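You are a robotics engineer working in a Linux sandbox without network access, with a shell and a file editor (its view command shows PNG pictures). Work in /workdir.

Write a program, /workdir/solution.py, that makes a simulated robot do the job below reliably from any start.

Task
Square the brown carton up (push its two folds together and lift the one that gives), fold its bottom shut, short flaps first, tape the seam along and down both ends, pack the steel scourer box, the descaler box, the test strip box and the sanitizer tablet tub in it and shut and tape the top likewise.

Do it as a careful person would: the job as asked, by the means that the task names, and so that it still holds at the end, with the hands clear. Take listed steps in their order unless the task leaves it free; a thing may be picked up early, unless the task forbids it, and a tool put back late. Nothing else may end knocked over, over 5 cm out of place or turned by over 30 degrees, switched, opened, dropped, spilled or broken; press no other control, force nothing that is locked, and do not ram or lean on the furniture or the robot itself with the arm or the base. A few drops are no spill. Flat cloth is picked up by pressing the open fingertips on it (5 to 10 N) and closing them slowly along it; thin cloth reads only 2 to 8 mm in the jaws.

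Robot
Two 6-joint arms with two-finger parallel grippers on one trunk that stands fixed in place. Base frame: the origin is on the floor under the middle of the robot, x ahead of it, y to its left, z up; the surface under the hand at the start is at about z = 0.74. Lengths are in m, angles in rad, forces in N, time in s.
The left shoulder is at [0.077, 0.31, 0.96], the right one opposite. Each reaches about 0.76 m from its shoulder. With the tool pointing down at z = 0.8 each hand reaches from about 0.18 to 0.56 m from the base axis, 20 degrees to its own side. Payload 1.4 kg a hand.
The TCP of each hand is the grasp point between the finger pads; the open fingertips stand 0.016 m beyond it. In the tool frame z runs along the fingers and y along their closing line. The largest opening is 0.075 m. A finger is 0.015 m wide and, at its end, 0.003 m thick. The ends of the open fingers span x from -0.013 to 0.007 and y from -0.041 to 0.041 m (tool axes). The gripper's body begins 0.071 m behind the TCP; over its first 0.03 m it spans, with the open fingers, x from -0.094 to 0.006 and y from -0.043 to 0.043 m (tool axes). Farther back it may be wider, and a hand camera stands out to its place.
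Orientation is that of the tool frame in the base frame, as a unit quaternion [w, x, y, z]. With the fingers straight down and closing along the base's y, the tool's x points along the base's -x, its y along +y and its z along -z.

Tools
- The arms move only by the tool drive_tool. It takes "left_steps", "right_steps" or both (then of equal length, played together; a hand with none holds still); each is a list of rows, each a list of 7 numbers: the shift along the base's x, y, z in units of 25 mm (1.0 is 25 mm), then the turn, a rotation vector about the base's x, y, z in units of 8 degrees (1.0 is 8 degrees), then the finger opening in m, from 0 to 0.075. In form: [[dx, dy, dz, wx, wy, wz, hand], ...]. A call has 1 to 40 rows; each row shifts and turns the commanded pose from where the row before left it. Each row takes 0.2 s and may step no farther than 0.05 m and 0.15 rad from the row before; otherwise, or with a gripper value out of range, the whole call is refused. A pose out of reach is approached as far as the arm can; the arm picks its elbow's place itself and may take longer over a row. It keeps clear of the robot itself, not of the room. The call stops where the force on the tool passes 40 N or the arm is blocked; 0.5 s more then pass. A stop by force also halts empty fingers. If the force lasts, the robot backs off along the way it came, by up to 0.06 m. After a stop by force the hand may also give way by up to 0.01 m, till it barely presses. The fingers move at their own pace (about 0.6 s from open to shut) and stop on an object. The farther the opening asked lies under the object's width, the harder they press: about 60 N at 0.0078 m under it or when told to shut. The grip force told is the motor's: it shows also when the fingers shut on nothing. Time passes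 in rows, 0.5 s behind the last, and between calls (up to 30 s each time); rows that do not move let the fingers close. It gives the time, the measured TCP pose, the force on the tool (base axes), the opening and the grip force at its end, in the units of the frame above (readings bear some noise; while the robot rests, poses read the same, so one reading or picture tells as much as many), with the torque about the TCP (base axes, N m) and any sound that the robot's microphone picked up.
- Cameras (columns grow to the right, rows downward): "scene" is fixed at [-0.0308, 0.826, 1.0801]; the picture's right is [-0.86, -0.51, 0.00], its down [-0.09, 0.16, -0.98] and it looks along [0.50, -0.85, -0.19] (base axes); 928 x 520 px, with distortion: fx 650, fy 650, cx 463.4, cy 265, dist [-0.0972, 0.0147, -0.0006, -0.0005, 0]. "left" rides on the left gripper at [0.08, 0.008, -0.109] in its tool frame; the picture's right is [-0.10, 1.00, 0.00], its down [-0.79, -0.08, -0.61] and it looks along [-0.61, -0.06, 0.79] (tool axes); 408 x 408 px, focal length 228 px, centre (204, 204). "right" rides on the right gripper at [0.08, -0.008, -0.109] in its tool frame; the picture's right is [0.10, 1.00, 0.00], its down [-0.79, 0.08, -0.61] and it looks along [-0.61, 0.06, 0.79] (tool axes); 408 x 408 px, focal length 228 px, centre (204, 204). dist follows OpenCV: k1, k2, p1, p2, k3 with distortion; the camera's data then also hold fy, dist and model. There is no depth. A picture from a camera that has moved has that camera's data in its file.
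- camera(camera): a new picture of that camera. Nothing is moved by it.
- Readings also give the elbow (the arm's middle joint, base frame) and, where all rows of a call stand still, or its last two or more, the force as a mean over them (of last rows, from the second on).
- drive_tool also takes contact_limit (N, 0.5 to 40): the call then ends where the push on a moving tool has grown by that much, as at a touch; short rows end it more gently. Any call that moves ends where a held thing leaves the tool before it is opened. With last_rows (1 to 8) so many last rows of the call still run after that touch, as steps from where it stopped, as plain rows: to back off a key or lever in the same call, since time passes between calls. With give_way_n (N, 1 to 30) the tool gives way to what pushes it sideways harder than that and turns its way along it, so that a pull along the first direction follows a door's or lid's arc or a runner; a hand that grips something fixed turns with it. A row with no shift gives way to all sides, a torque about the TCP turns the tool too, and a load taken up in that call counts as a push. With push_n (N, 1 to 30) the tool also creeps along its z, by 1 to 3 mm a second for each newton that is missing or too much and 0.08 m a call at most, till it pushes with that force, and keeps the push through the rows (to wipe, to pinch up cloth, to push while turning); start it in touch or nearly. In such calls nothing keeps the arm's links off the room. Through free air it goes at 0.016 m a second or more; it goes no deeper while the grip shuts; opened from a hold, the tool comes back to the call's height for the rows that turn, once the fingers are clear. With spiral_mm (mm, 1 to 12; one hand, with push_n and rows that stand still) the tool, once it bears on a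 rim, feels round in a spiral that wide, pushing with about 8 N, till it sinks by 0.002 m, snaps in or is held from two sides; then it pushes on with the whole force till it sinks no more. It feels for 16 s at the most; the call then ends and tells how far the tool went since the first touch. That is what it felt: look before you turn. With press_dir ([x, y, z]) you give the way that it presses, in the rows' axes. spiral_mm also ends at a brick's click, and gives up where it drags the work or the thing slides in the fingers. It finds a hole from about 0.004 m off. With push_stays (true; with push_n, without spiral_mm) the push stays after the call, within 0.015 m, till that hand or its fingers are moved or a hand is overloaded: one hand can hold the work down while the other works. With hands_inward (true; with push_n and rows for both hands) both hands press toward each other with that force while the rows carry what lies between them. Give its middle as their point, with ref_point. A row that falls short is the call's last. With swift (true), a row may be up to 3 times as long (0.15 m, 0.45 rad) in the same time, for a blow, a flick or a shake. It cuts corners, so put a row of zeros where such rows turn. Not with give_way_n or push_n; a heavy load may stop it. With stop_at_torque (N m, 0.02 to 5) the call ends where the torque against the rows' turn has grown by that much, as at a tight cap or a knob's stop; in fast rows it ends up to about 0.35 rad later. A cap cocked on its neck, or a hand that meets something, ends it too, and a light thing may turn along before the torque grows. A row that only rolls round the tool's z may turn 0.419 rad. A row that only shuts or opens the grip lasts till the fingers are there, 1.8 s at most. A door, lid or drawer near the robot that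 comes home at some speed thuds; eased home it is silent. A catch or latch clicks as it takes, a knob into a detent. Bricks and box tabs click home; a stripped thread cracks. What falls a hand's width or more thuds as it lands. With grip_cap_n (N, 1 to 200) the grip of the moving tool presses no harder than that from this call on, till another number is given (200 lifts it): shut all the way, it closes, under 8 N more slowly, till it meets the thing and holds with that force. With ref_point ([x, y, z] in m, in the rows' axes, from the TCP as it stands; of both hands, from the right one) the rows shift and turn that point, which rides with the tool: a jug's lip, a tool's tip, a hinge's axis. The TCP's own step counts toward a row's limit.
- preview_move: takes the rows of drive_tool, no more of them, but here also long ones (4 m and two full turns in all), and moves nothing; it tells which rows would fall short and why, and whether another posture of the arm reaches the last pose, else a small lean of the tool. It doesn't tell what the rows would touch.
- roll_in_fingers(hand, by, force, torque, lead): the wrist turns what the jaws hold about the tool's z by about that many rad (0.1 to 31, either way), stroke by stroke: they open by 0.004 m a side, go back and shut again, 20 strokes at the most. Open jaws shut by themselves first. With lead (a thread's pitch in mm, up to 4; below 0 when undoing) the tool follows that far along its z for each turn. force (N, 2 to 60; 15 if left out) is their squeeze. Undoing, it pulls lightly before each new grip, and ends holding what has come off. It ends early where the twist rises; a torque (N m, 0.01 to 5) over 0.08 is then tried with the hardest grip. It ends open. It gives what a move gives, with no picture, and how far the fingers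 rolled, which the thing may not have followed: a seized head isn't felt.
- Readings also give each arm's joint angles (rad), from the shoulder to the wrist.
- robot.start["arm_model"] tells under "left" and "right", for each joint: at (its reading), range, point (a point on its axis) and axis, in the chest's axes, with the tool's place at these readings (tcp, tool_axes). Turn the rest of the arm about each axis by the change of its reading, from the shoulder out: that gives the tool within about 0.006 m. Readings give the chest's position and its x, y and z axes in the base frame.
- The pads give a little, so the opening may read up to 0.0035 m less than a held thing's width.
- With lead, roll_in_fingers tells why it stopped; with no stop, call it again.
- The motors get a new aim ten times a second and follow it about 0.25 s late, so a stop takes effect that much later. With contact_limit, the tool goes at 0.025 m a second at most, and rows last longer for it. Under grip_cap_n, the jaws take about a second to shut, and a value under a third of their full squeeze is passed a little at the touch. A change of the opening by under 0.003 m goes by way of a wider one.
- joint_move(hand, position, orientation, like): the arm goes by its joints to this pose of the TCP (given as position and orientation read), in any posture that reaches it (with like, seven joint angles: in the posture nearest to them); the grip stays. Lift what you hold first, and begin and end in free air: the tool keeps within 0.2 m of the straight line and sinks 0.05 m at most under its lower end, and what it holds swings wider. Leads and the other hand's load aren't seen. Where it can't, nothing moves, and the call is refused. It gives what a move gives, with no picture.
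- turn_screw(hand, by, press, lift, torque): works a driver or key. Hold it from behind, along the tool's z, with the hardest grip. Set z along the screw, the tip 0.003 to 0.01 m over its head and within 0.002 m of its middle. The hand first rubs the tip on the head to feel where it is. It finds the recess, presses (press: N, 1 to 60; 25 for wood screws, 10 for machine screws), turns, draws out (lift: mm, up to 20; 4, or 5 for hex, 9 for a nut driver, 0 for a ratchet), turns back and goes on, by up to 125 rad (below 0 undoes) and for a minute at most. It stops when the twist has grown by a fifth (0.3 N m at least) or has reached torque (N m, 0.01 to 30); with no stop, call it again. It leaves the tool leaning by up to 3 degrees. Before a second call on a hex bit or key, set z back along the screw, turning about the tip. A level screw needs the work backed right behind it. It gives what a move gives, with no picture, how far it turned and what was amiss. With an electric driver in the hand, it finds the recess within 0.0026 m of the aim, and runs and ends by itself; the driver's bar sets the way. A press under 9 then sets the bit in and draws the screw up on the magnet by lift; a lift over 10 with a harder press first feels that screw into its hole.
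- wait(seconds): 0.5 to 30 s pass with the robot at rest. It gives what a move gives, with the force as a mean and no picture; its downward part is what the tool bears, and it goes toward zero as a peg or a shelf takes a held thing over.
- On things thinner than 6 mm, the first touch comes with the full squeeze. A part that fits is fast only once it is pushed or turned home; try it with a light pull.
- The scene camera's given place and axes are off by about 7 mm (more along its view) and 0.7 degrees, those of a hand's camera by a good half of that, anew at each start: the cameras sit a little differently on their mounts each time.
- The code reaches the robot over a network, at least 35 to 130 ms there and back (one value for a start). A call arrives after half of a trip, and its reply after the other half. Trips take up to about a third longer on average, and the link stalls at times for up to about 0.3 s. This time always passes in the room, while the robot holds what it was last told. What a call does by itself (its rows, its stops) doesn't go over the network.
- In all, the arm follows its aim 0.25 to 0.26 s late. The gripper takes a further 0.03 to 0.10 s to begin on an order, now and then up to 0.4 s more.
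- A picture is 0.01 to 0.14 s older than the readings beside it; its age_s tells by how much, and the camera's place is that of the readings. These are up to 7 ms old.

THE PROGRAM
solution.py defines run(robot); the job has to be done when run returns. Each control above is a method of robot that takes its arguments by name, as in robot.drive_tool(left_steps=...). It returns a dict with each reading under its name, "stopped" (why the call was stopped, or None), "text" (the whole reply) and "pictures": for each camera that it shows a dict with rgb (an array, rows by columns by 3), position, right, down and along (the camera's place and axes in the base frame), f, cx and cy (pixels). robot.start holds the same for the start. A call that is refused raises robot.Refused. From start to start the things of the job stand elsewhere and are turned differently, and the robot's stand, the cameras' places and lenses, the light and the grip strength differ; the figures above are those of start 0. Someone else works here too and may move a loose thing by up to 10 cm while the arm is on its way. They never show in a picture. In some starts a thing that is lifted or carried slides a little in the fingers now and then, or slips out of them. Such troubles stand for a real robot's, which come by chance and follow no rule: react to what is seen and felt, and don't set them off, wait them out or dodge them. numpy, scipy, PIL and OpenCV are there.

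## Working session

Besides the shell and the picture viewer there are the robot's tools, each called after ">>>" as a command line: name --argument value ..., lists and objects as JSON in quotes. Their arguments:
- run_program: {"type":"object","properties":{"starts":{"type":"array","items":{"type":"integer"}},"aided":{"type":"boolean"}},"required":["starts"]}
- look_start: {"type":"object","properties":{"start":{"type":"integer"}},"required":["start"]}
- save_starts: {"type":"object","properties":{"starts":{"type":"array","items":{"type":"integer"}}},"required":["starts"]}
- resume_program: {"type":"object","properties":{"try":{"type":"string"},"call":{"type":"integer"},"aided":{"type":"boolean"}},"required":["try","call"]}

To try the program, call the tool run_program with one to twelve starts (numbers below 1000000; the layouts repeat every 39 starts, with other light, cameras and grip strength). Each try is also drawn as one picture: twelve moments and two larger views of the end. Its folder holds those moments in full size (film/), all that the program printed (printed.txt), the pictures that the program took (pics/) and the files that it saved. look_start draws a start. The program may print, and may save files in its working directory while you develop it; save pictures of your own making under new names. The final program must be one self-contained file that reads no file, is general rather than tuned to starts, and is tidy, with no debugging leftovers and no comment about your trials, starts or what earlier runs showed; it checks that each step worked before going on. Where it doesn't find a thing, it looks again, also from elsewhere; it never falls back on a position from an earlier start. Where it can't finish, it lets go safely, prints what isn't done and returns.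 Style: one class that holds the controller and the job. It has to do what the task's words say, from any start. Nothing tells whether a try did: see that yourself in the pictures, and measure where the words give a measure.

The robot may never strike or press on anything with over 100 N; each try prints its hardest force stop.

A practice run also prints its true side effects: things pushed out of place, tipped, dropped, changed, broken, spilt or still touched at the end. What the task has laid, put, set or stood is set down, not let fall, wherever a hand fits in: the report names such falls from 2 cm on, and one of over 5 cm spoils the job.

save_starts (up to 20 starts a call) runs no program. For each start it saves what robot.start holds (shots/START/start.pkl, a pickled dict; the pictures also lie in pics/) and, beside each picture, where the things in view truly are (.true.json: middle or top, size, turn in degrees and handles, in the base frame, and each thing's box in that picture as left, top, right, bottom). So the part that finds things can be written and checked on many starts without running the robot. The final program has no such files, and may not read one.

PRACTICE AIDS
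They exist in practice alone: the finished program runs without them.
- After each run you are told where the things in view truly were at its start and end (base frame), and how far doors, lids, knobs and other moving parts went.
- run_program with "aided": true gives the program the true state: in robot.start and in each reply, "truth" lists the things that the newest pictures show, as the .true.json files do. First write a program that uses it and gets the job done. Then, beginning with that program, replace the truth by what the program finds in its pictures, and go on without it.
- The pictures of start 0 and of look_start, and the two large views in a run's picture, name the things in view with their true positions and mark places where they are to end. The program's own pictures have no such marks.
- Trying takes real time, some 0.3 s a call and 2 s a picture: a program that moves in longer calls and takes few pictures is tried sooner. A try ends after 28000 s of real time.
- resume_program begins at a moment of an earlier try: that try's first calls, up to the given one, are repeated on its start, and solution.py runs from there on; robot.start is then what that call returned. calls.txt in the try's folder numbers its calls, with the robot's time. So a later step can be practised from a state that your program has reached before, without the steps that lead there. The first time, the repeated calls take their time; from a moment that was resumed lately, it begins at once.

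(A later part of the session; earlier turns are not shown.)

>>> run_program --starts '[0,2,3,6,7,8,9,53]' --aided true

```text
start 0: the program ran to its end; ended at 112 s after 46 calls; force stops 0; side effects: tape gun is still touched; picture: runs/078_start0/film.png
truly, at the start (base frame, m): brown carton middle [0.491, -0.115, 0.742], turned -90.0 degrees; steel scourer box middle [0.343, 0.089, 0.762], turned -90.0 degrees; brown carton inside top [0.441, -0.114, 0.828], turned -90.0 degrees; descaler box middle [0.61, 0.111, 0.758], turned -96.0 degrees; test strip box middle [0.467, 0.094, 0.753], turned -38.0 degrees; sanitizer tablet tub middle [0.708, 0.07, 0.762], turned 6.0 degrees; brown carton front bottom flap middle [0.392, -0.114, 0.742], turned to 0.0 degrees (shut 90.0, open 0.0); brown carton left bottom flap middle [0.396, -0.079, 0.749], turned to 0.0 degrees (shut 90.0, open 0.0); brown carton back bottom flap middle [0.391, -0.284, 0.752], turned to 0.0 degrees (shut 90.0, open 0.0); brown carton left wall middle [0.491, -0.079, 0.749], turned to 2.0 degrees (shut 90.0, open 0.0); brown carton right bottom flap middle [0.395, -0.319, 0.745], turned to -0.0 degrees (shut 90.0, open 0.0); brown carton back wall middle [0.49, -0.284, 0.752], turned to 178.0 degrees (shut 90.0, open 0.0); blue tea towel middle [0.482, 0.352, 0.764], its own corners [[0.42, 0.448, 0.742], [0.438, 0.317, 0.741], [0.462, 0.25, 0.742], [0.618, 0.431, 0.742]], 27% lying open; brown carton left top flap middle [0.586, -0.08, 0.749], turned to 0.0 degrees (shut 90.0, open 0.0); brown carton front top flap middle [0.589, -0.115, 0.742], turned to 0.0 degrees (shut 90.0, open 0.0); brown carton back top flap middle [0.589, -0.285, 0.752], turned to 0.0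 degrees (shut 90.0, open 0.0)
truly, at the end (base frame, m): brown carton middle [0.491, -0.115, 0.742], turned -90.0 degrees; steel scourer box middle [0.343, 0.089, 0.762], turned -90.0 degrees; brown carton inside top [0.441, -0.114, 0.828], turned -90.0 degrees; descaler box middle [0.61, 0.111, 0.758], turned -96.0 degrees; test strip box middle [0.467, 0.094, 0.753], turned -38.0 degrees; sanitizer tablet tub middle [0.708, 0.07, 0.762], turned 6.0 degrees; red tape gun middle [0.468, -0.662, 0.785], turned -132.0 degrees; brown carton right bottom flap middle [0.395, -0.319, 0.745], turned to -0.0 degrees (shut 90.0, open 0.0); brown carton back wall middle [0.49, -0.284, 0.752], turned to 178.0 degrees (shut 90.0, open 0.0); brown carton back bottom flap middle [0.391, -0.284, 0.752], turned to 0.0 degrees (shut 90.0, open 0.0); brown carton back top flap middle [0.589, -0.285, 0.752], turned to 0.0 degrees (shut 90.0, open 0.0); blue tea towel middle [0.482, 0.352, 0.764], its own corners [[0.42, 0.448, 0.742], [0.438, 0.317, 0.741], [0.462, 0.25, 0.742], [0.618, 0.431, 0.742]], 27% lying open
truly, parts that move: brown carton front bottom flap turns from 90 (shut) to 0 (open) degrees: 0 at the start, 0 to 0 on the way, 0 at the end; brown carton left bottom flap turns from 90 (shut) to 0 (open) degrees: 0 at the start, 0 to 0 on the way, 0 at the end; brown carton back bottom flap turns from 90 (shut) to 0 (open) degrees: 0 at the start, 0 to 0 on the way, 0 at the end; brown carton left wall turns from 90 (shut) to 0 (open) degrees: 2 at the start, 2 to 2 on the way, 2 at the end; brown carton right bottom flap turns from 90 (shut) to 0 (open) degrees: -0 at the start, -0 to -0 on the way, -0 at the end; brown carton back wall turns from 90 (shut) to 0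 (open) degrees: 178 at the start, 178 to 178 on the way, 178 at the end; brown carton left top flap turns from 90 (shut) to 0 (open) degrees: 0 at the start, 0 to 0 on the way, 0 at the end; brown carton front top flap turns from 90 (shut) to 0 (open) degrees: 0 at the start, 0 to 0 on the way, 0 at the end
END 46 laying the tape gun ready Failed('a move was stopped (stopped in row 3 (right hand): the held thing left the tool; the commanded pose is now the measured one)')

start 2: the program ran to its end; ended at 683 s after 333 calls; force stops 0; side effects: none; picture: runs/078_start2/film.png
truly, at the start (base frame, m): steel scourer box middle [0.227, 0.022, 0.762], turned 179.0 degrees; brown carton inside top [0.313, -0.17, 0.828], turned -89.0 degrees; descaler box middle [0.35, 0.025, 0.758], turned 177.0 degrees; test strip box middle [0.51, 0.141, 0.753], turned -4.0 degrees; sanitizer tablet tub middle [0.461, 0.026, 0.762], turned 116.0 degrees; brown carton back wall middle [0.366, -0.338, 0.752], turned to 178.0 degrees (shut 90.0, open 0.0); blue tea towel middle [0.332, 0.302, 0.764], its own corners [[0.27, 0.398, 0.742], [0.288, 0.267, 0.741], [0.312, 0.2, 0.742], [0.468, 0.381, 0.742]], 27% lying open; brown carton back bottom flap middle [0.268, -0.341, 0.752], turned to 0.0 degrees (shut 90.0, open 0.0); brown carton right wall middle [0.367, -0.373, 0.745], turned to 2.0 degrees (shut 90.0, open 0.0); brown carton right bottom flap middle [0.272, -0.376, 0.745], turned to -0.0 degrees (shut 90.0, open 0.0); brown carton front bottom flap middle [0.263, -0.171, 0.742], turned to 0.0 degrees (shut 90.0, open 0.0); brown carton back top flap middle [0.465, -0.336, 0.752], turned to 0.0 degrees (shut 90.0, open 0.0); brown carton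 left wall middle [0.361, -0.133, 0.749], turned to 2.0 degrees (shut 90.0, open 0.0); brown carton left bottom flap middle [0.266, -0.136, 0.749], turned to 0.0 degrees (shut 90.0, open 0.0); brown carton front top flap middle [0.461, -0.166, 0.742], turned to 0.0 degrees (shut 90.0, open 0.0); brown carton left top flap middle [0.456, -0.131, 0.749], turned to 0.0 degrees (shut 90.0, open 0.0)
truly, at the end (base frame, m): brown carton middle [0.362, -0.168, 0.742], turned -89.0 degrees; steel scourer box middle [0.227, 0.022, 0.762], turned 179.0 degrees; brown carton inside top [0.313, -0.17, 0.828], turned -89.0 degrees; descaler box middle [0.35, 0.025, 0.758], turned 177.0 degrees; test strip box middle [0.51, 0.141, 0.753], turned -4.0 degrees; sanitizer tablet tub middle [0.461, 0.026, 0.762], turned 116.0 degrees; red tape gun middle [0.429, -0.656, 0.789], turned 90.0 degrees; blue tea towel middle [0.332, 0.302, 0.764], its own corners [[0.27, 0.398, 0.742], [0.288, 0.267, 0.741], [0.312, 0.2, 0.742], [0.468, 0.381, 0.742]], 27% lying open; brown carton right bottom flap middle [0.272, -0.376, 0.745], turned to -0.0 degrees (shut 90.0, open 0.0); brown carton right wall middle [0.367, -0.373, 0.745], turned to 2.0 degrees (shut 90.0, open 0.0); brown carton back bottom flap middle [0.268, -0.341, 0.752], turned to 0.0 degrees (shut 90.0, open 0.0); brown carton back wall middle [0.366, -0.338, 0.752], turned to 178.0 degrees (shut 90.0, open 0.0); brown carton right top flap middle [0.462, -0.371, 0.745], turned to -0.0 degrees (shut 90.0, open 0.0); cream linen tray middle [0.6, 0.325, 0.755], turned -90.0 degrees
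truly, parts that move: brown carton back wall turns from 90 (shut) to 0 (open) degrees: 178 at the start, 178 to 178 on the way, 178 at the end; brown carton back bottom flap turns from 90 (shut) to 0 (open) degrees: 0 at the start, 0 to 0 on the way, 0 at the end; brown carton right wall turns from 90 (shut) to 0 (open) degrees: 2 at the start, 2 to 2 on the way, 2 at the end; brown carton right bottom flap turns from 90 (shut) to 0 (open) degrees: -0 at the start, -0 to -0 on the way, -0 at the end; brown carton front bottom flap turns from 90 (shut) to 0 (open) degrees: 0 at the start, 0 to 0 on the way, 0 at the end; brown carton back top flap turns from 90 (shut) to 0 (open) degrees: 0 at the start, 0 to 0 on the way, 0 at the end; brown carton left wall turns from 90 (shut) to 0 (open) degrees: 2 at the start, 2 to 2 on the way, 2 at the end; brown carton left bottom flap turns from 90 (shut) to 0 (open) degrees: 0 at the start, 0 to 0 on the way, 0 at the end
66 tip_gun Trouble: the tape gun's handle is not in the fingers.
83 tip_gun Trouble: the tape gun's handle is not in the fingers.
100 tip_gun Trouble: the tape gun's handle is not in the fingers.
117 tip_gun Trouble: the tape gun's handle is not in the fingers.
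134 tip_gun Trouble: the tape gun's handle is not in the fingers.
151 tip_gun Trouble: the tape gun's handle is not in the fingers.
155 put_gun Trouble: the tape gun does not come right side up.
171 tip_gun Trouble: the tape gun's handle is not in the fingers.
188 tip_gun Trouble: the tape gun's handle is not in the fingers.
205 tip_gun Trouble: the tape gun's handle is not in the fingers.
224 tip_gun Trouble: there is no room for the arms.
235 tip_gun Trouble: there is no room for the arms.
246 tip_gun Trouble: there is no room for the arms.
250 put_gun Trouble: the tape gun does not come right side up.
260 tip_gun Trouble: there is no room for the arms.
271 tip_gun Trouble: there is no room for the arms.
282 tip_gun Trouble: there is no room for the arms.
293 tip_gun Trouble: there is no room for the arms.
304 tip_gun Trouble: there is no room for the arms.
315 tip_gun Trouble: there is no room for the arms.
326 tip_gun Trouble: there is no room for the arms.
330 put_gun Trouble: the tape gun does not come right side up.
END 333 laying the tape gun ready Failed('a step has failed three times')

start 3: the program ran to its end; ended at 194 s after 80 calls; force stops 0; side effects: none; picture: runs/078_start3/film.png
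truly, at the start (base frame, m): brown carton middle [0.34, -0.165, 0.742], turned -90.0 degrees; steel scourer box middle [0.192, 0.04, 0.762], turned 178.0 degrees; brown carton inside top [0.29, -0.165, 0.828], turned -90.0 degrees; descaler box middle [0.37, 0.012, 0.758], turned 173.0 degrees; test strip box middle [0.31, 0.125, 0.753], turned -51.0 degrees; sanitizer tablet tub middle [0.525, 0.105, 0.762], turned -16.0 degrees; brown carton back wall middle [0.34, -0.335, 0.752], turned to 178.0 degrees (shut 90.0, open 0.0); blue tea towel middle [0.332, 0.302, 0.764], its own corners [[0.27, 0.398, 0.742], [0.288, 0.267, 0.741], [0.312, 0.2, 0.742], [0.468, 0.381, 0.742]], 27% lying open; brown carton back bottom flap middle [0.241, -0.335, 0.752], turned to 0.0 degrees (shut 90.0, open 0.0); brown carton left wall middle [0.34, -0.13, 0.749], turned to 2.0 degrees (shut 90.0, open 0.0); brown carton front bottom flap middle [0.241, -0.165, 0.742], turned to 0.0 degrees (shut 90.0, open 0.0); brown carton left bottom flap middle [0.245, -0.13, 0.749], turned to 0.0 degrees (shut 90.0, open 0.0); brown carton back top flap middle [0.439, -0.335, 0.752], turned to 0.0 degrees (shut 90.0, open 0.0); brown carton front top flap middle [0.439, -0.165, 0.742], turned to 0.0 degrees (shut 90.0, open 0.0); brown carton left top flap middle [0.435, -0.13, 0.749], turned to 0.0 degrees (shut 90.0, open 0.0); red tape gun middle [0.349, -0.54, 0.769], turned 0.0 degrees
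truly, at the end (base frame, m): brown carton middle [0.34, -0.165, 0.742], turned -90.0 degrees; steel scourer box middle [0.192, 0.04, 0.762], turned 178.0 degrees; brown carton inside top [0.29, -0.165, 0.828], turned -90.0 degrees; descaler box middle [0.37, 0.012, 0.758], turned 173.0 degrees; test strip box middle [0.31, 0.125, 0.753], turned -51.0 degrees; sanitizer tablet tub middle [0.525, 0.105, 0.762], turned -16.0 degrees; red tape gun middle [0.36, -0.542, 0.769], turned 0.0 degrees; brown carton back wall middle [0.34, -0.335, 0.752], turned to 178.0 degrees (shut 90.0, open 0.0); brown carton back top flap middle [0.439, -0.335, 0.752], turned to 0.0 degrees (shut 90.0, open 0.0); blue tea towel middle [0.332, 0.302, 0.764], its own corners [[0.27, 0.398, 0.742], [0.288, 0.267, 0.741], [0.312, 0.2, 0.742], [0.468, 0.381, 0.742]], 27% lying open; brown carton back bottom flap middle [0.241, -0.335, 0.752], turned to 0.0 degrees (shut 90.0, open 0.0)
truly, parts that move: brown carton back wall turns from 90 (shut) to 0 (open) degrees: 178 at the start, 178 to 178 on the way, 178 at the end; brown carton back bottom flap turns from 90 (shut) to 0 (open) degrees: 0 at the start, 0 to 0 on the way, 0 at the end; brown carton left wall turns from 90 (shut) to 0 (open) degrees: 2 at the start, 2 to 2 on the way, 2 at the end; brown carton front bottom flap turns from 90 (shut) to 0 (open) degrees: 0 at the start, 0 to 0 on the way, 0 at the end; brown carton left bottom flap turns from 90 (shut) to 0 (open) degrees: 0 at the start, 0 to 0 on the way, 0 at the end; brown carton back top flap turns from 90 (shut) to 0 (open) degrees: 0 at the start, 0 to 0 on the way, 0 at the end; brown carton front top flap turns from 90 (shut) to 0 (open) degrees: 0 at the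 start, 0 to 0 on the way, 0 at the end; brown carton left top flap turns from 90 (shut) to 0 (open) degrees: 0 at the start, 0 to 0 on the way, 0 at the end
done 80

start 6: the program ran to its end; ended at 392 s after 160 calls; force stops 0; side effects: none; picture: runs/078_start6/film.png
truly, at the start (base frame, m): brown carton middle [0.514, -0.179, 0.742], turned -101.0 degrees; steel scourer box middle [0.301, 0.073, 0.762], turned -54.0 degrees; brown carton inside top [0.465, -0.17, 0.828], turned -101.0 degrees; descaler box middle [0.503, 0.048, 0.758], turned 115.0 degrees; test strip box middle [0.399, 0.024, 0.753], turned 85.0 degrees; sanitizer tablet tub middle [0.66, 0.04, 0.762], turned 142.0 degrees; blue tea towel middle [0.432, 0.252, 0.764], its own corners [[0.37, 0.348, 0.742], [0.388, 0.217, 0.741], [0.412, 0.15, 0.742], [0.568, 0.331, 0.742]], 27% lying open; brown carton front bottom flap middle [0.417, -0.161, 0.742], turned to 0.0 degrees (shut 90.0, open 0.0); brown carton left bottom flap middle [0.427, -0.127, 0.749], turned to 0.0 degrees (shut 90.0, open 0.0); brown carton back bottom flap middle [0.385, -0.328, 0.752], turned to 0.0 degrees (shut 90.0, open 0.0); brown carton right bottom flap middle [0.383, -0.363, 0.745], turned to -0.0 degrees (shut 90.0, open 0.0); brown carton left wall middle [0.52, -0.145, 0.749], turned to 2.0 degrees (shut 90.0, open 0.0); brown carton back wall middle [0.482, -0.346, 0.752], turned to 178.0 degrees (shut 90.0, open 0.0); brown carton left top flap middle [0.614, -0.162, 0.749], turned to 0.0 degrees (shut 90.0, open 0.0); brown carton front top flap middle [0.611, -0.198, 0.742], turned to 0.0 degrees (shut 90.0, open 0.0); brown carton back top flap middle [0.579, -0.364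, 0.752], turned to 0.0 degrees (shut 90.0, open 0.0)
truly, at the end (base frame, m): brown carton middle [0.518, -0.168, 0.742], turned -102.0 degrees; steel scourer box middle [0.301, 0.073, 0.762], turned -54.0 degrees; brown carton inside top [0.47, -0.158, 0.829], turned -102.0 degrees; descaler box middle [0.503, 0.048, 0.758], turned 115.0 degrees; test strip box middle [0.399, 0.024, 0.753], turned 85.0 degrees; sanitizer tablet tub middle [0.66, 0.04, 0.762], turned 142.0 degrees; red tape gun middle [0.447, -0.583, 0.769], turned 164.0 degrees; brown carton right bottom flap middle [0.382, -0.349, 0.745], turned to 0.1 degrees (shut 90.0, open 0.0); brown carton back bottom flap middle [0.386, -0.313, 0.751], turned to 0.2 degrees (shut 90.0, open 0.0); brown carton back wall middle [0.483, -0.334, 0.752], turned to 178.0 degrees (shut 90.0, open 0.0); brown carton back top flap middle [0.579, -0.355, 0.751], turned to 0.4 degrees (shut 90.0, open 0.0); blue tea towel middle [0.432, 0.252, 0.764], its own corners [[0.37, 0.348, 0.742], [0.388, 0.217, 0.741], [0.412, 0.15, 0.742], [0.568, 0.331, 0.742]], 27% lying open
truly, parts that move: brown carton front bottom flap turns from 90 (shut) to 0 (open) degrees: 0 at the start, 0 to 0 on the way, -0 at the end; brown carton left bottom flap turns from 90 (shut) to 0 (open) degrees: 0 at the start, 0 to 0.4 on the way, 0.4 at the end; brown carton back bottom flap turns from 90 (shut) to 0 (open) degrees: 0 at the start, 0 to 0.2 on the way, 0.2 at the end; brown carton right bottom flap turns from 90 (shut) to 0 (open) degrees: -0 at the start, -0 to 0.1 on the way, 0.1 at the end; brown carton left wall turns from 90 (shut) to 0 (open) degrees: 2 at the start, 2 to 2 on the way, 2 at the end; brown carton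 back wall turns from 90 (shut) to 0 (open) degrees: 178 at the start, 178 to 178 on the way, 178 at the end; brown carton left top flap turns from 90 (shut) to 0 (open) degrees: 0 at the start, 0 to 0.2 on the way, 0.2 at the end; brown carton front top flap turns from 90 (shut) to 0 (open) degrees: 0 at the start, 0 to 0.2 on the way, 0.2 at the end
90 put_gun Trouble: the tape gun cannot be reached.
125 put_gun Trouble: the tape gun cannot be reached.
156 put_gun Trouble: the tape gun cannot be reached.
END 160 laying the tape gun ready Failed('a step has failed three times')

start 7: the program ran to its end; ended at 247 s after 116 calls; force stops 0; side effects: none; picture: runs/078_start7/film.png
truly, at the start (base frame, m): brown carton middle [0.444, -0.068, 0.742], turned -73.0 degrees; steel scourer box middle [0.309, 0.153, 0.762], turned 62.0 degrees; brown carton inside top [0.397, -0.083, 0.828], turned -73.0 degrees; descaler box middle [0.52, 0.12, 0.758], turned 162.0 degrees; test strip box middle [0.413, 0.133, 0.753], turned 142.0 degrees; sanitizer tablet tub middle [0.681, 0.059, 0.762], turned 50.0 degrees; brown carton left bottom flap middle [0.343, -0.063, 0.749], turned to 0.0 degrees (shut 90.0, open 0.0); brown carton front bottom flap middle [0.35, -0.098, 0.742], turned to 0.0 degrees (shut 90.0, open 0.0); brown carton left wall middle [0.434, -0.035, 0.749], turned to 2.0 degrees (shut 90.0, open 0.0); brown carton back bottom flap middle [0.401, -0.26, 0.752], turned to 0.0 degrees (shut 90.0, open 0.0); brown carton back wall middle [0.495, -0.23, 0.752], turned to 178.0 degrees (shut 90.0, open 0.0); brown carton right bottom flap middle [0.415, -0.292, 0.745], turned to -0.0 degrees (shut 90.0, open 0.0); brown carton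 left top flap middle [0.524, -0.006, 0.749], turned to 0.0 degrees (shut 90.0, open 0.0); brown carton front top flap middle [0.538, -0.039, 0.742], turned to 0.0 degrees (shut 90.0, open 0.0); brown carton right wall middle [0.505, -0.264, 0.745], turned to 2.0 degrees (shut 90.0, open 0.0); blue tea towel middle [0.432, 0.352, 0.764], its own corners [[0.37, 0.448, 0.742], [0.388, 0.317, 0.741], [0.412, 0.25, 0.742], [0.568, 0.431, 0.742]], 27% lying open
truly, at the end (base frame, m): brown carton middle [0.444, -0.068, 0.742], turned -73.0 degrees; steel scourer box middle [0.309, 0.153, 0.762], turned 62.0 degrees; brown carton inside top [0.397, -0.083, 0.828], turned -73.0 degrees; descaler box middle [0.52, 0.12, 0.758], turned 162.0 degrees; test strip box middle [0.413, 0.133, 0.753], turned 142.0 degrees; sanitizer tablet tub middle [0.681, 0.059, 0.762], turned 50.0 degrees; brown carton left bottom flap middle [0.343, -0.063, 0.749], turned to 0.0 degrees (shut 90.0, open 0.0); brown carton front bottom flap middle [0.35, -0.098, 0.742], turned to 0.0 degrees (shut 90.0, open 0.0); brown carton left wall middle [0.434, -0.035, 0.749], turned to 2.0 degrees (shut 90.0, open 0.0); brown carton back bottom flap middle [0.401, -0.26, 0.752], turned to 0.0 degrees (shut 90.0, open 0.0); blue tea towel middle [0.432, 0.352, 0.764], its own corners [[0.37, 0.448, 0.742], [0.388, 0.317, 0.741], [0.412, 0.25, 0.742], [0.568, 0.431, 0.742]], 27% lying open; brown carton right bottom flap middle [0.415, -0.292, 0.745], turned to -0.0 degrees (shut 90.0, open 0.0); brown carton back wall middle [0.495, -0.23, 0.752], turned to 178.0 degrees (shut 90.0, open 0.0); brown carton left top flap middle [0.524, -0.006, 0.749], turned to 0.0 degrees (shut 90.0, open 0.0);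 brown carton front top flap middle [0.538, -0.039, 0.742], turned to 0.0 degrees (shut 90.0, open 0.0); brown carton right wall middle [0.505, -0.264, 0.745], turned to 2.0 degrees (shut 90.0, open 0.0)
truly, parts that move: brown carton left bottom flap turns from 90 (shut) to 0 (open) degrees: 0 at the start, 0 to 0 on the way, 0 at the end; brown carton front bottom flap turns from 90 (shut) to 0 (open) degrees: 0 at the start, 0 to 0 on the way, 0 at the end; brown carton left wall turns from 90 (shut) to 0 (open) degrees: 2 at the start, 2 to 2 on the way, 2 at the end; brown carton back bottom flap turns from 90 (shut) to 0 (open) degrees: 0 at the start, 0 to 0 on the way, 0 at the end; brown carton back wall turns from 90 (shut) to 0 (open) degrees: 178 at the start, 178 to 178 on the way, 178 at the end; brown carton right bottom flap turns from 90 (shut) to 0 (open) degrees: -0 at the start, -0 to -0 on the way, -0 at the end; brown carton left top flap turns from 90 (shut) to 0 (open) degrees: 0 at the start, 0 to 0 on the way, 0 at the end; brown carton front top flap turns from 90 (shut) to 0 (open) degrees: 0 at the start, 0 to 0 on the way, 0 at the end
69 put_gun Trouble: the tape gun is lost.
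92 put_gun Trouble: the tape gun is lost.
113 put_gun Trouble: the tape gun is lost.
END 116 laying the tape gun ready Failed('a step has failed three times')

start 8: the program ran to its end; ended at 237 s after 115 calls; force stops 0; side effects: none; picture: runs/078_start8/film.png
truly, at the start (base frame, m): brown carton middle [0.39, -0.165, 0.742], turned -90.0 degrees; steel scourer box middle [0.263, 0.018, 0.762], turned 106.0 degrees; brown carton inside top [0.34, -0.165, 0.828], turned -90.0 degrees; descaler box middle [0.454, 0.034, 0.758], turned -130.0 degrees; test strip box middle [0.321, 0.119, 0.753], turned -21.0 degrees; sanitizer tablet tub middle [0.557, 0.027, 0.762], turned -147.0 degrees; brown carton front bottom flap middle [0.291, -0.165, 0.742], turned to 0.0 degrees (shut 90.0, open 0.0); brown carton left bottom flap middle [0.295, -0.13, 0.749], turned to 0.0 degrees (shut 90.0, open 0.0); brown carton back bottom flap middle [0.291, -0.335, 0.752], turned to 0.0 degrees (shut 90.0, open 0.0); brown carton left wall middle [0.39, -0.13, 0.749], turned to 2.0 degrees (shut 90.0, open 0.0); brown carton back wall middle [0.39, -0.335, 0.752], turned to 178.0 degrees (shut 90.0, open 0.0); brown carton front top flap middle [0.489, -0.165, 0.742], turned to 0.0 degrees (shut 90.0, open 0.0); brown carton left top flap middle [0.485, -0.13, 0.749], turned to 0.0 degrees (shut 90.0, open 0.0); brown carton back top flap middle [0.489, -0.335, 0.752], turned to 0.0 degrees (shut 90.0, open 0.0); blue tea towel middle [0.382, 0.302, 0.764], its own corners [[0.32, 0.398, 0.742], [0.338, 0.267, 0.741], [0.362, 0.2, 0.742], [0.518, 0.381, 0.742]], 27% lying open; red tape gun middle [0.399, -0.54, 0.769], turned 0.0 degrees
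truly, at the end (base frame, m): brown carton middle [0.392, -0.163, 0.742], turned -91.0 degrees; steel scourer box middle [0.263, 0.018, 0.762], turned 106.0 degrees; brown carton inside top [0.343, -0.162, 0.828], turned -91.0 degrees; descaler box middle [0.454, 0.034, 0.758], turned -130.0 degrees; test strip box middle [0.321, 0.119, 0.753], turned -21.0 degrees; sanitizer tablet tub middle [0.557, 0.027, 0.762], turned -147.0 degrees; brown carton left bottom flap middle [0.298, -0.127, 0.748], turned to 0.3 degrees (shut 90.0, open 0.0); brown carton front bottom flap middle [0.293, -0.162, 0.742], turned to 0.0 degrees (shut 90.0, open 0.0); brown carton left wall middle [0.393, -0.128, 0.749], turned to 2.0 degrees (shut 90.0, open 0.0); brown carton back bottom flap middle [0.292, -0.332, 0.751], turned to 0.4 degrees (shut 90.0, open 0.0); brown carton left top flap middle [0.488, -0.129, 0.749], turned to 0.1 degrees (shut 90.0, open 0.0); blue tea towel middle [0.382, 0.302, 0.764], its own corners [[0.32, 0.398, 0.742], [0.338, 0.267, 0.741], [0.362, 0.2, 0.742], [0.518, 0.381, 0.742]], 27% lying open; brown carton front top flap middle [0.491, -0.164, 0.742], turned to 0.3 degrees (shut 90.0, open 0.0); brown carton back wall middle [0.391, -0.333, 0.752], turned to 178.0 degrees (shut 90.0, open 0.0); brown carton back top flap middle [0.49, -0.334, 0.751], turned to 0.2 degrees (shut 90.0, open 0.0)
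truly, parts that move: brown carton front bottom flap turns from 90 (shut) to 0 (open) degrees: 0 at the start, 0 to 0 on the way, 0 at the end; brown carton left bottom flap turns from 90 (shut) to 0 (open) degrees: 0 at the start, 0 to 0.3 on the way, 0.3 at the end; brown carton back bottom flap turns from 90 (shut) to 0 (open) degrees: 0 at the start, 0 to 0.4 on the way, 0.4 at the end; brown carton left wall turns from 90 (shut) to 0 (open) degrees: 2 at the start, 2 to 2 on the way, 2 at the end; brown carton back wall turns from 90 (shut) to 0 (open) degrees: 178 at the start, 178 to 178 on the way, 178 at the end; brown carton front top flap turns from 90 (shut) to 0 (open) degrees: 0 at the start, 0 to 0.3 on the way, 0.3 at the end; brown carton left top flap turns from 90 (shut) to 0 (open) degrees: 0 at the start, 0 to 0.1 on the way, 0.1 at the end; brown carton back top flap turns from 90 (shut) to 0 (open) degrees: 0 at the start, 0 to 0.2 on the way, 0.2 at the end
66 put_gun Trouble: the tape gun is lost.
89 put_gun Trouble: the tape gun is lost.
112 put_gun Trouble: the tape gun is lost.
END 115 laying the tape gun ready Failed('a step has failed three times')

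start 9: the program ran to its end; ended at 725 s after 378 calls; force stops 0; side effects: none; picture: runs/078_start9/film.png
truly, at the start (base frame, m): brown carton middle [0.479, -0.122, 0.742], turned -93.0 degrees; steel scourer box middle [0.326, 0.113, 0.762], turned 102.0 degrees; brown carton inside top [0.429, -0.119, 0.828], turned -93.0 degrees; descaler box middle [0.714, 0.029, 0.758], turned -22.0 degrees; test strip box middle [0.433, 0.109, 0.753], turned 174.0 degrees; sanitizer tablet tub middle [0.568, 0.116, 0.762], turned -48.0 degrees; brown carton front bottom flap middle [0.38, -0.116, 0.742], turned to 0.0 degrees (shut 90.0, open 0.0); brown carton left bottom flap middle [0.386, -0.082, 0.749], turned to 0.0 degrees (shut 90.0, open 0.0); brown carton back bottom flap middle [0.37, -0.286, 0.752], turned to 0.0 degrees (shut 90.0, open 0.0); brown carton right bottom flap middle [0.372, -0.321, 0.745], turned to -0.0 degrees (shut 90.0, open 0.0); brown carton left wall middle [0.481, -0.087, 0.749], turned to 2.0 degrees (shut 90.0, open 0.0); brown carton back wall middle [0.469, -0.292, 0.752], turned to 178.0 degrees (shut 90.0, open 0.0); brown carton right wall middle [0.467, -0.327, 0.745], turned to 2.0 degrees (shut 90.0, open 0.0); blue tea towel middle [0.432, 0.352, 0.764], its own corners [[0.37, 0.448, 0.742], [0.388, 0.317, 0.741], [0.412, 0.25, 0.742], [0.568, 0.431, 0.742]], 27% lying open; brown carton front top flap middle [0.577, -0.128, 0.742], turned to 0.0 degrees (shut 90.0, open 0.0); brown carton left top flap middle [0.575, -0.093, 0.749], turned to 0.0 degrees (shut 90.0, open 0.0)
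truly, at the end (base frame, m): brown carton middle [0.479, -0.122, 0.742], turned -93.0 degrees; steel scourer box middle [0.326, 0.113, 0.762], turned 102.0 degrees; brown carton inside top [0.429, -0.119, 0.828], turned -93.0 degrees; descaler box middle [0.714, 0.029, 0.758], turned -22.0 degrees; test strip box middle [0.433, 0.109, 0.753], turned 174.0 degrees; sanitizer tablet tub middle [0.568, 0.116, 0.762], turned -48.0 degrees; red tape gun middle [0.329, -0.562, 0.789], turned 111.0 degrees; blue tea towel middle [0.432, 0.352, 0.764], its own corners [[0.37, 0.448, 0.742], [0.388, 0.317, 0.741], [0.412, 0.25, 0.742], [0.568, 0.431, 0.742]], 27% lying open; brown carton right bottom flap middle [0.372, -0.321, 0.745], turned to -0.0 degrees (shut 90.0, open 0.0); brown carton right wall middle [0.467, -0.327, 0.745], turned to 2.0 degrees (shut 90.0, open 0.0); brown carton back bottom flap middle [0.37, -0.286, 0.752], turned to 0.0 degrees (shut 90.0, open 0.0); brown carton back wall middle [0.469, -0.292, 0.752], turned to 178.0 degrees (shut 90.0, open 0.0); brown carton right top flap middle [0.561, -0.332, 0.745], turned to -0.0 degrees (shut 90.0, open 0.0); brown carton back top flap middle [0.567, -0.297, 0.752], turned to 0.0 degrees (shut 90.0, open 0.0)
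truly, parts that move: brown carton front bottom flap turns from 90 (shut) to 0 (open) degrees: 0 at the start, 0 to 0 on the way, 0 at the end; brown carton left bottom flap turns from 90 (shut) to 0 (open) degrees: 0 at the start, 0 to 0 on the way, 0 at the end; brown carton back bottom flap turns from 90 (shut) to 0 (open) degrees: 0 at the start, 0 to 0 on the way, 0 at the end; brown carton right bottom flap turns from 90 (shut) to 0 (open) degrees: -0 at the start, -0 to -0 on the way, -0 at the end; brown carton left wall turns from 90 (shut) to 0 (open) degrees: 2 at the start, 2 to 2 on the way, 2 at the end; brown carton back wall turns from 90 (shut) to 0 (open) degrees: 178 at the start, 178 to 178 on the way, 178 at the end; brown carton right wall turns from 90 (shut) to 0 (open) degrees: 2 at the start, 2 to 2 on the way, 2 at the end; brown carton front top flap turns from 90 (shut) to 0 (open) degrees: 0 at the start, 0 to 0 on the way, 0 at the end
82 tip_gun Trouble: the tape gun's handle is not in the fingers.
98 tip_gun Trouble: the tape gun's handle is not in the fingers.
115 tip_gun Trouble: the tape gun's handle is not in the fingers.
132 tip_gun Trouble: the tape gun's handle is not in the fingers.
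146 tip_gun Trouble: the tape gun's handle is not in the fingers.
150 put_gun Trouble: the tape gun does not come right side up.
164 tip_gun Trouble: the tape gun's handle is not in the fingers.
178 tip_gun Trouble: the tape gun's handle is not in the fingers.
194 tip_gun Trouble: the tape gun's handle is not in the fingers.
211 tip_gun Trouble: the tape gun's handle is not in the fingers.
225 tip_gun Trouble: the tape gun's handle is not in the fingers.
242 tip_gun Trouble: the tape gun's handle is not in the fingers.
256 tip_gun Trouble: the tape gun's handle is not in the fingers.
260 put_gun Trouble: the tape gun does not come right side up.
274 tip_gun Trouble: the tape gun's handle is not in the fingers.
291 tip_gun Trouble: the tape gun's handle is not in the fingers.
308 tip_gun Trouble: the tape gun's handle is not in the fingers.
322 tip_gun Trouble: the tape gun's handle is not in the fingers.
339 tip_gun Trouble: the tape gun's handle is not in the fingers.
356 tip_gun Trouble: the tape gun's handle is not in the fingers.
370 tip_gun Trouble: the tape gun's handle is not in the fingers.
374 put_gun Trouble: the tape gun does not come right side up.
END 378 laying the tape gun ready Failed('a step has failed three times')

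start 53: the program ran to its end; ended at 112 s after 43 calls; force stops 0; side effects: tape gun is still touched; picture: runs/078_start53/film.png
truly, at the start (base frame, m): steel scourer box middle [0.206, 0.098, 0.762], turned 92.0 degrees; brown carton inside top [0.293, -0.184, 0.828], turned -112.0 degrees; descaler box middle [0.538, -0.008, 0.758], turned -128.0 degrees; test strip box middle [0.297, 0.118, 0.753], turned 84.0 degrees; sanitizer tablet tub middle [0.308, -0.002, 0.762], turned -3.0 degrees; brown carton left bottom flap middle [0.264, -0.135, 0.749], turned to 0.0 degrees (shut 90.0, open 0.0); brown carton back wall middle [0.276, -0.36, 0.752], turned to 178.0 degrees (shut 90.0, open 0.0); brown carton back top flap middle [0.368, -0.397, 0.752], turned to 0.0 degrees (shut 90.0, open 0.0); brown carton back bottom flap middle [0.184, -0.324, 0.752], turned to 0.0 degrees (shut 90.0, open 0.0); brown carton left wall middle [0.352, -0.17, 0.749], turned to 2.0 degrees (shut 90.0, open 0.0); brown carton front bottom flap middle [0.247, -0.166, 0.742], turned to 0.0 degrees (shut 90.0, open 0.0); brown carton front top flap middle [0.431, -0.239, 0.742], turned to 0.0 degrees (shut 90.0, open 0.0); brown carton left top flap middle [0.44, -0.205, 0.749], turned to 0.0 degrees (shut 90.0, open 0.0); blue tea towel middle [0.332, 0.302, 0.764], its own corners [[0.27, 0.398, 0.742], [0.288, 0.267, 0.741], [0.312, 0.2, 0.742], [0.468, 0.381, 0.742]], 27% lying open; red tape gun middle [0.384, -0.525, 0.769], turned -7.0 degrees; carton leaflet middle [0.705, -0.325, 0.873], turned -93.0 degrees
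truly, at the end (base frame, m): brown carton middle [0.307, -0.21, 0.742], turned -105.0 degrees; steel scourer box middle [0.206, 0.098, 0.762], turned 92.0 degrees; brown carton inside top [0.259, -0.197, 0.828], turned -105.0 degrees; descaler box middle [0.538, -0.008, 0.758], turned -128.0 degrees; test strip box middle [0.297, 0.118, 0.753], turned 84.0 degrees; sanitizer tablet tub middle [0.308, -0.002, 0.762], turned -3.0 degrees; red tape gun middle [0.386, -0.608, 0.814], turned 35.0 degrees; brown carton right top flap middle [0.346, -0.432, 0.745], turned to 0.7 degrees (shut 90.0, open 0.0); brown carton back top flap middle [0.359, -0.4, 0.752], turned to -0.6 degrees (shut 90.0, open 0.0); brown carton back wall middle [0.263, -0.374, 0.752], turned to 178.0 degrees (shut 90.0, open 0.0); brown carton back bottom flap middle [0.168, -0.349, 0.751], turned to 0.2 degrees (shut 90.0, open 0.0); blue tea towel middle [0.332, 0.302, 0.764], its own corners [[0.27, 0.398, 0.742], [0.288, 0.267, 0.741], [0.312, 0.2, 0.742], [0.468, 0.381, 0.742]], 27% lying open; brown carton front top flap middle [0.402, -0.235, 0.742], turned to 0.1 degrees (shut 90.0, open 0.0); cream linen tray middle [0.6, 0.325, 0.755], turned -90.0 degrees
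truly, parts that move: brown carton left bottom flap turns from 90 (shut) to 0 (open) degrees: 0 at the start, 0 to 0 on the way, 0 at the end; brown carton back wall turns from 90 (shut) to 0 (open) degrees: 178 at the start, 178 to 178 on the way, 178 at the end; brown carton back top flap turns from 90 (shut) to 0 (open) degrees: 0 at the start, -3.1 to 0 on the way, -0.6 at the end; brown carton back bottom flap turns from 90 (shut) to 0 (open) degrees: 0 at the start, 0 to 0.2 on the way, 0.2 at the end; brown carton left wall turns from 90 (shut) to 0 (open) degrees: 2 at the start, 2 to 2 on the way, 2 at the end; brown carton front bottom flap turns from 90 (shut) to 0 (open) degrees: 0 at the start, 0 to 0.4 on the way, 0.4 at the end; brown carton front top flap turns from 90 (shut) to 0 (open) degrees: 0 at the start, 0 to 0.1 on the way, 0.1 at the end; brown carton left top flap turns from 90 (shut) to 0 (open) degrees: 0 at the start, 0 to 0 on the way, 0 at the end
END 43 laying the tape gun ready KeyError(27)
```

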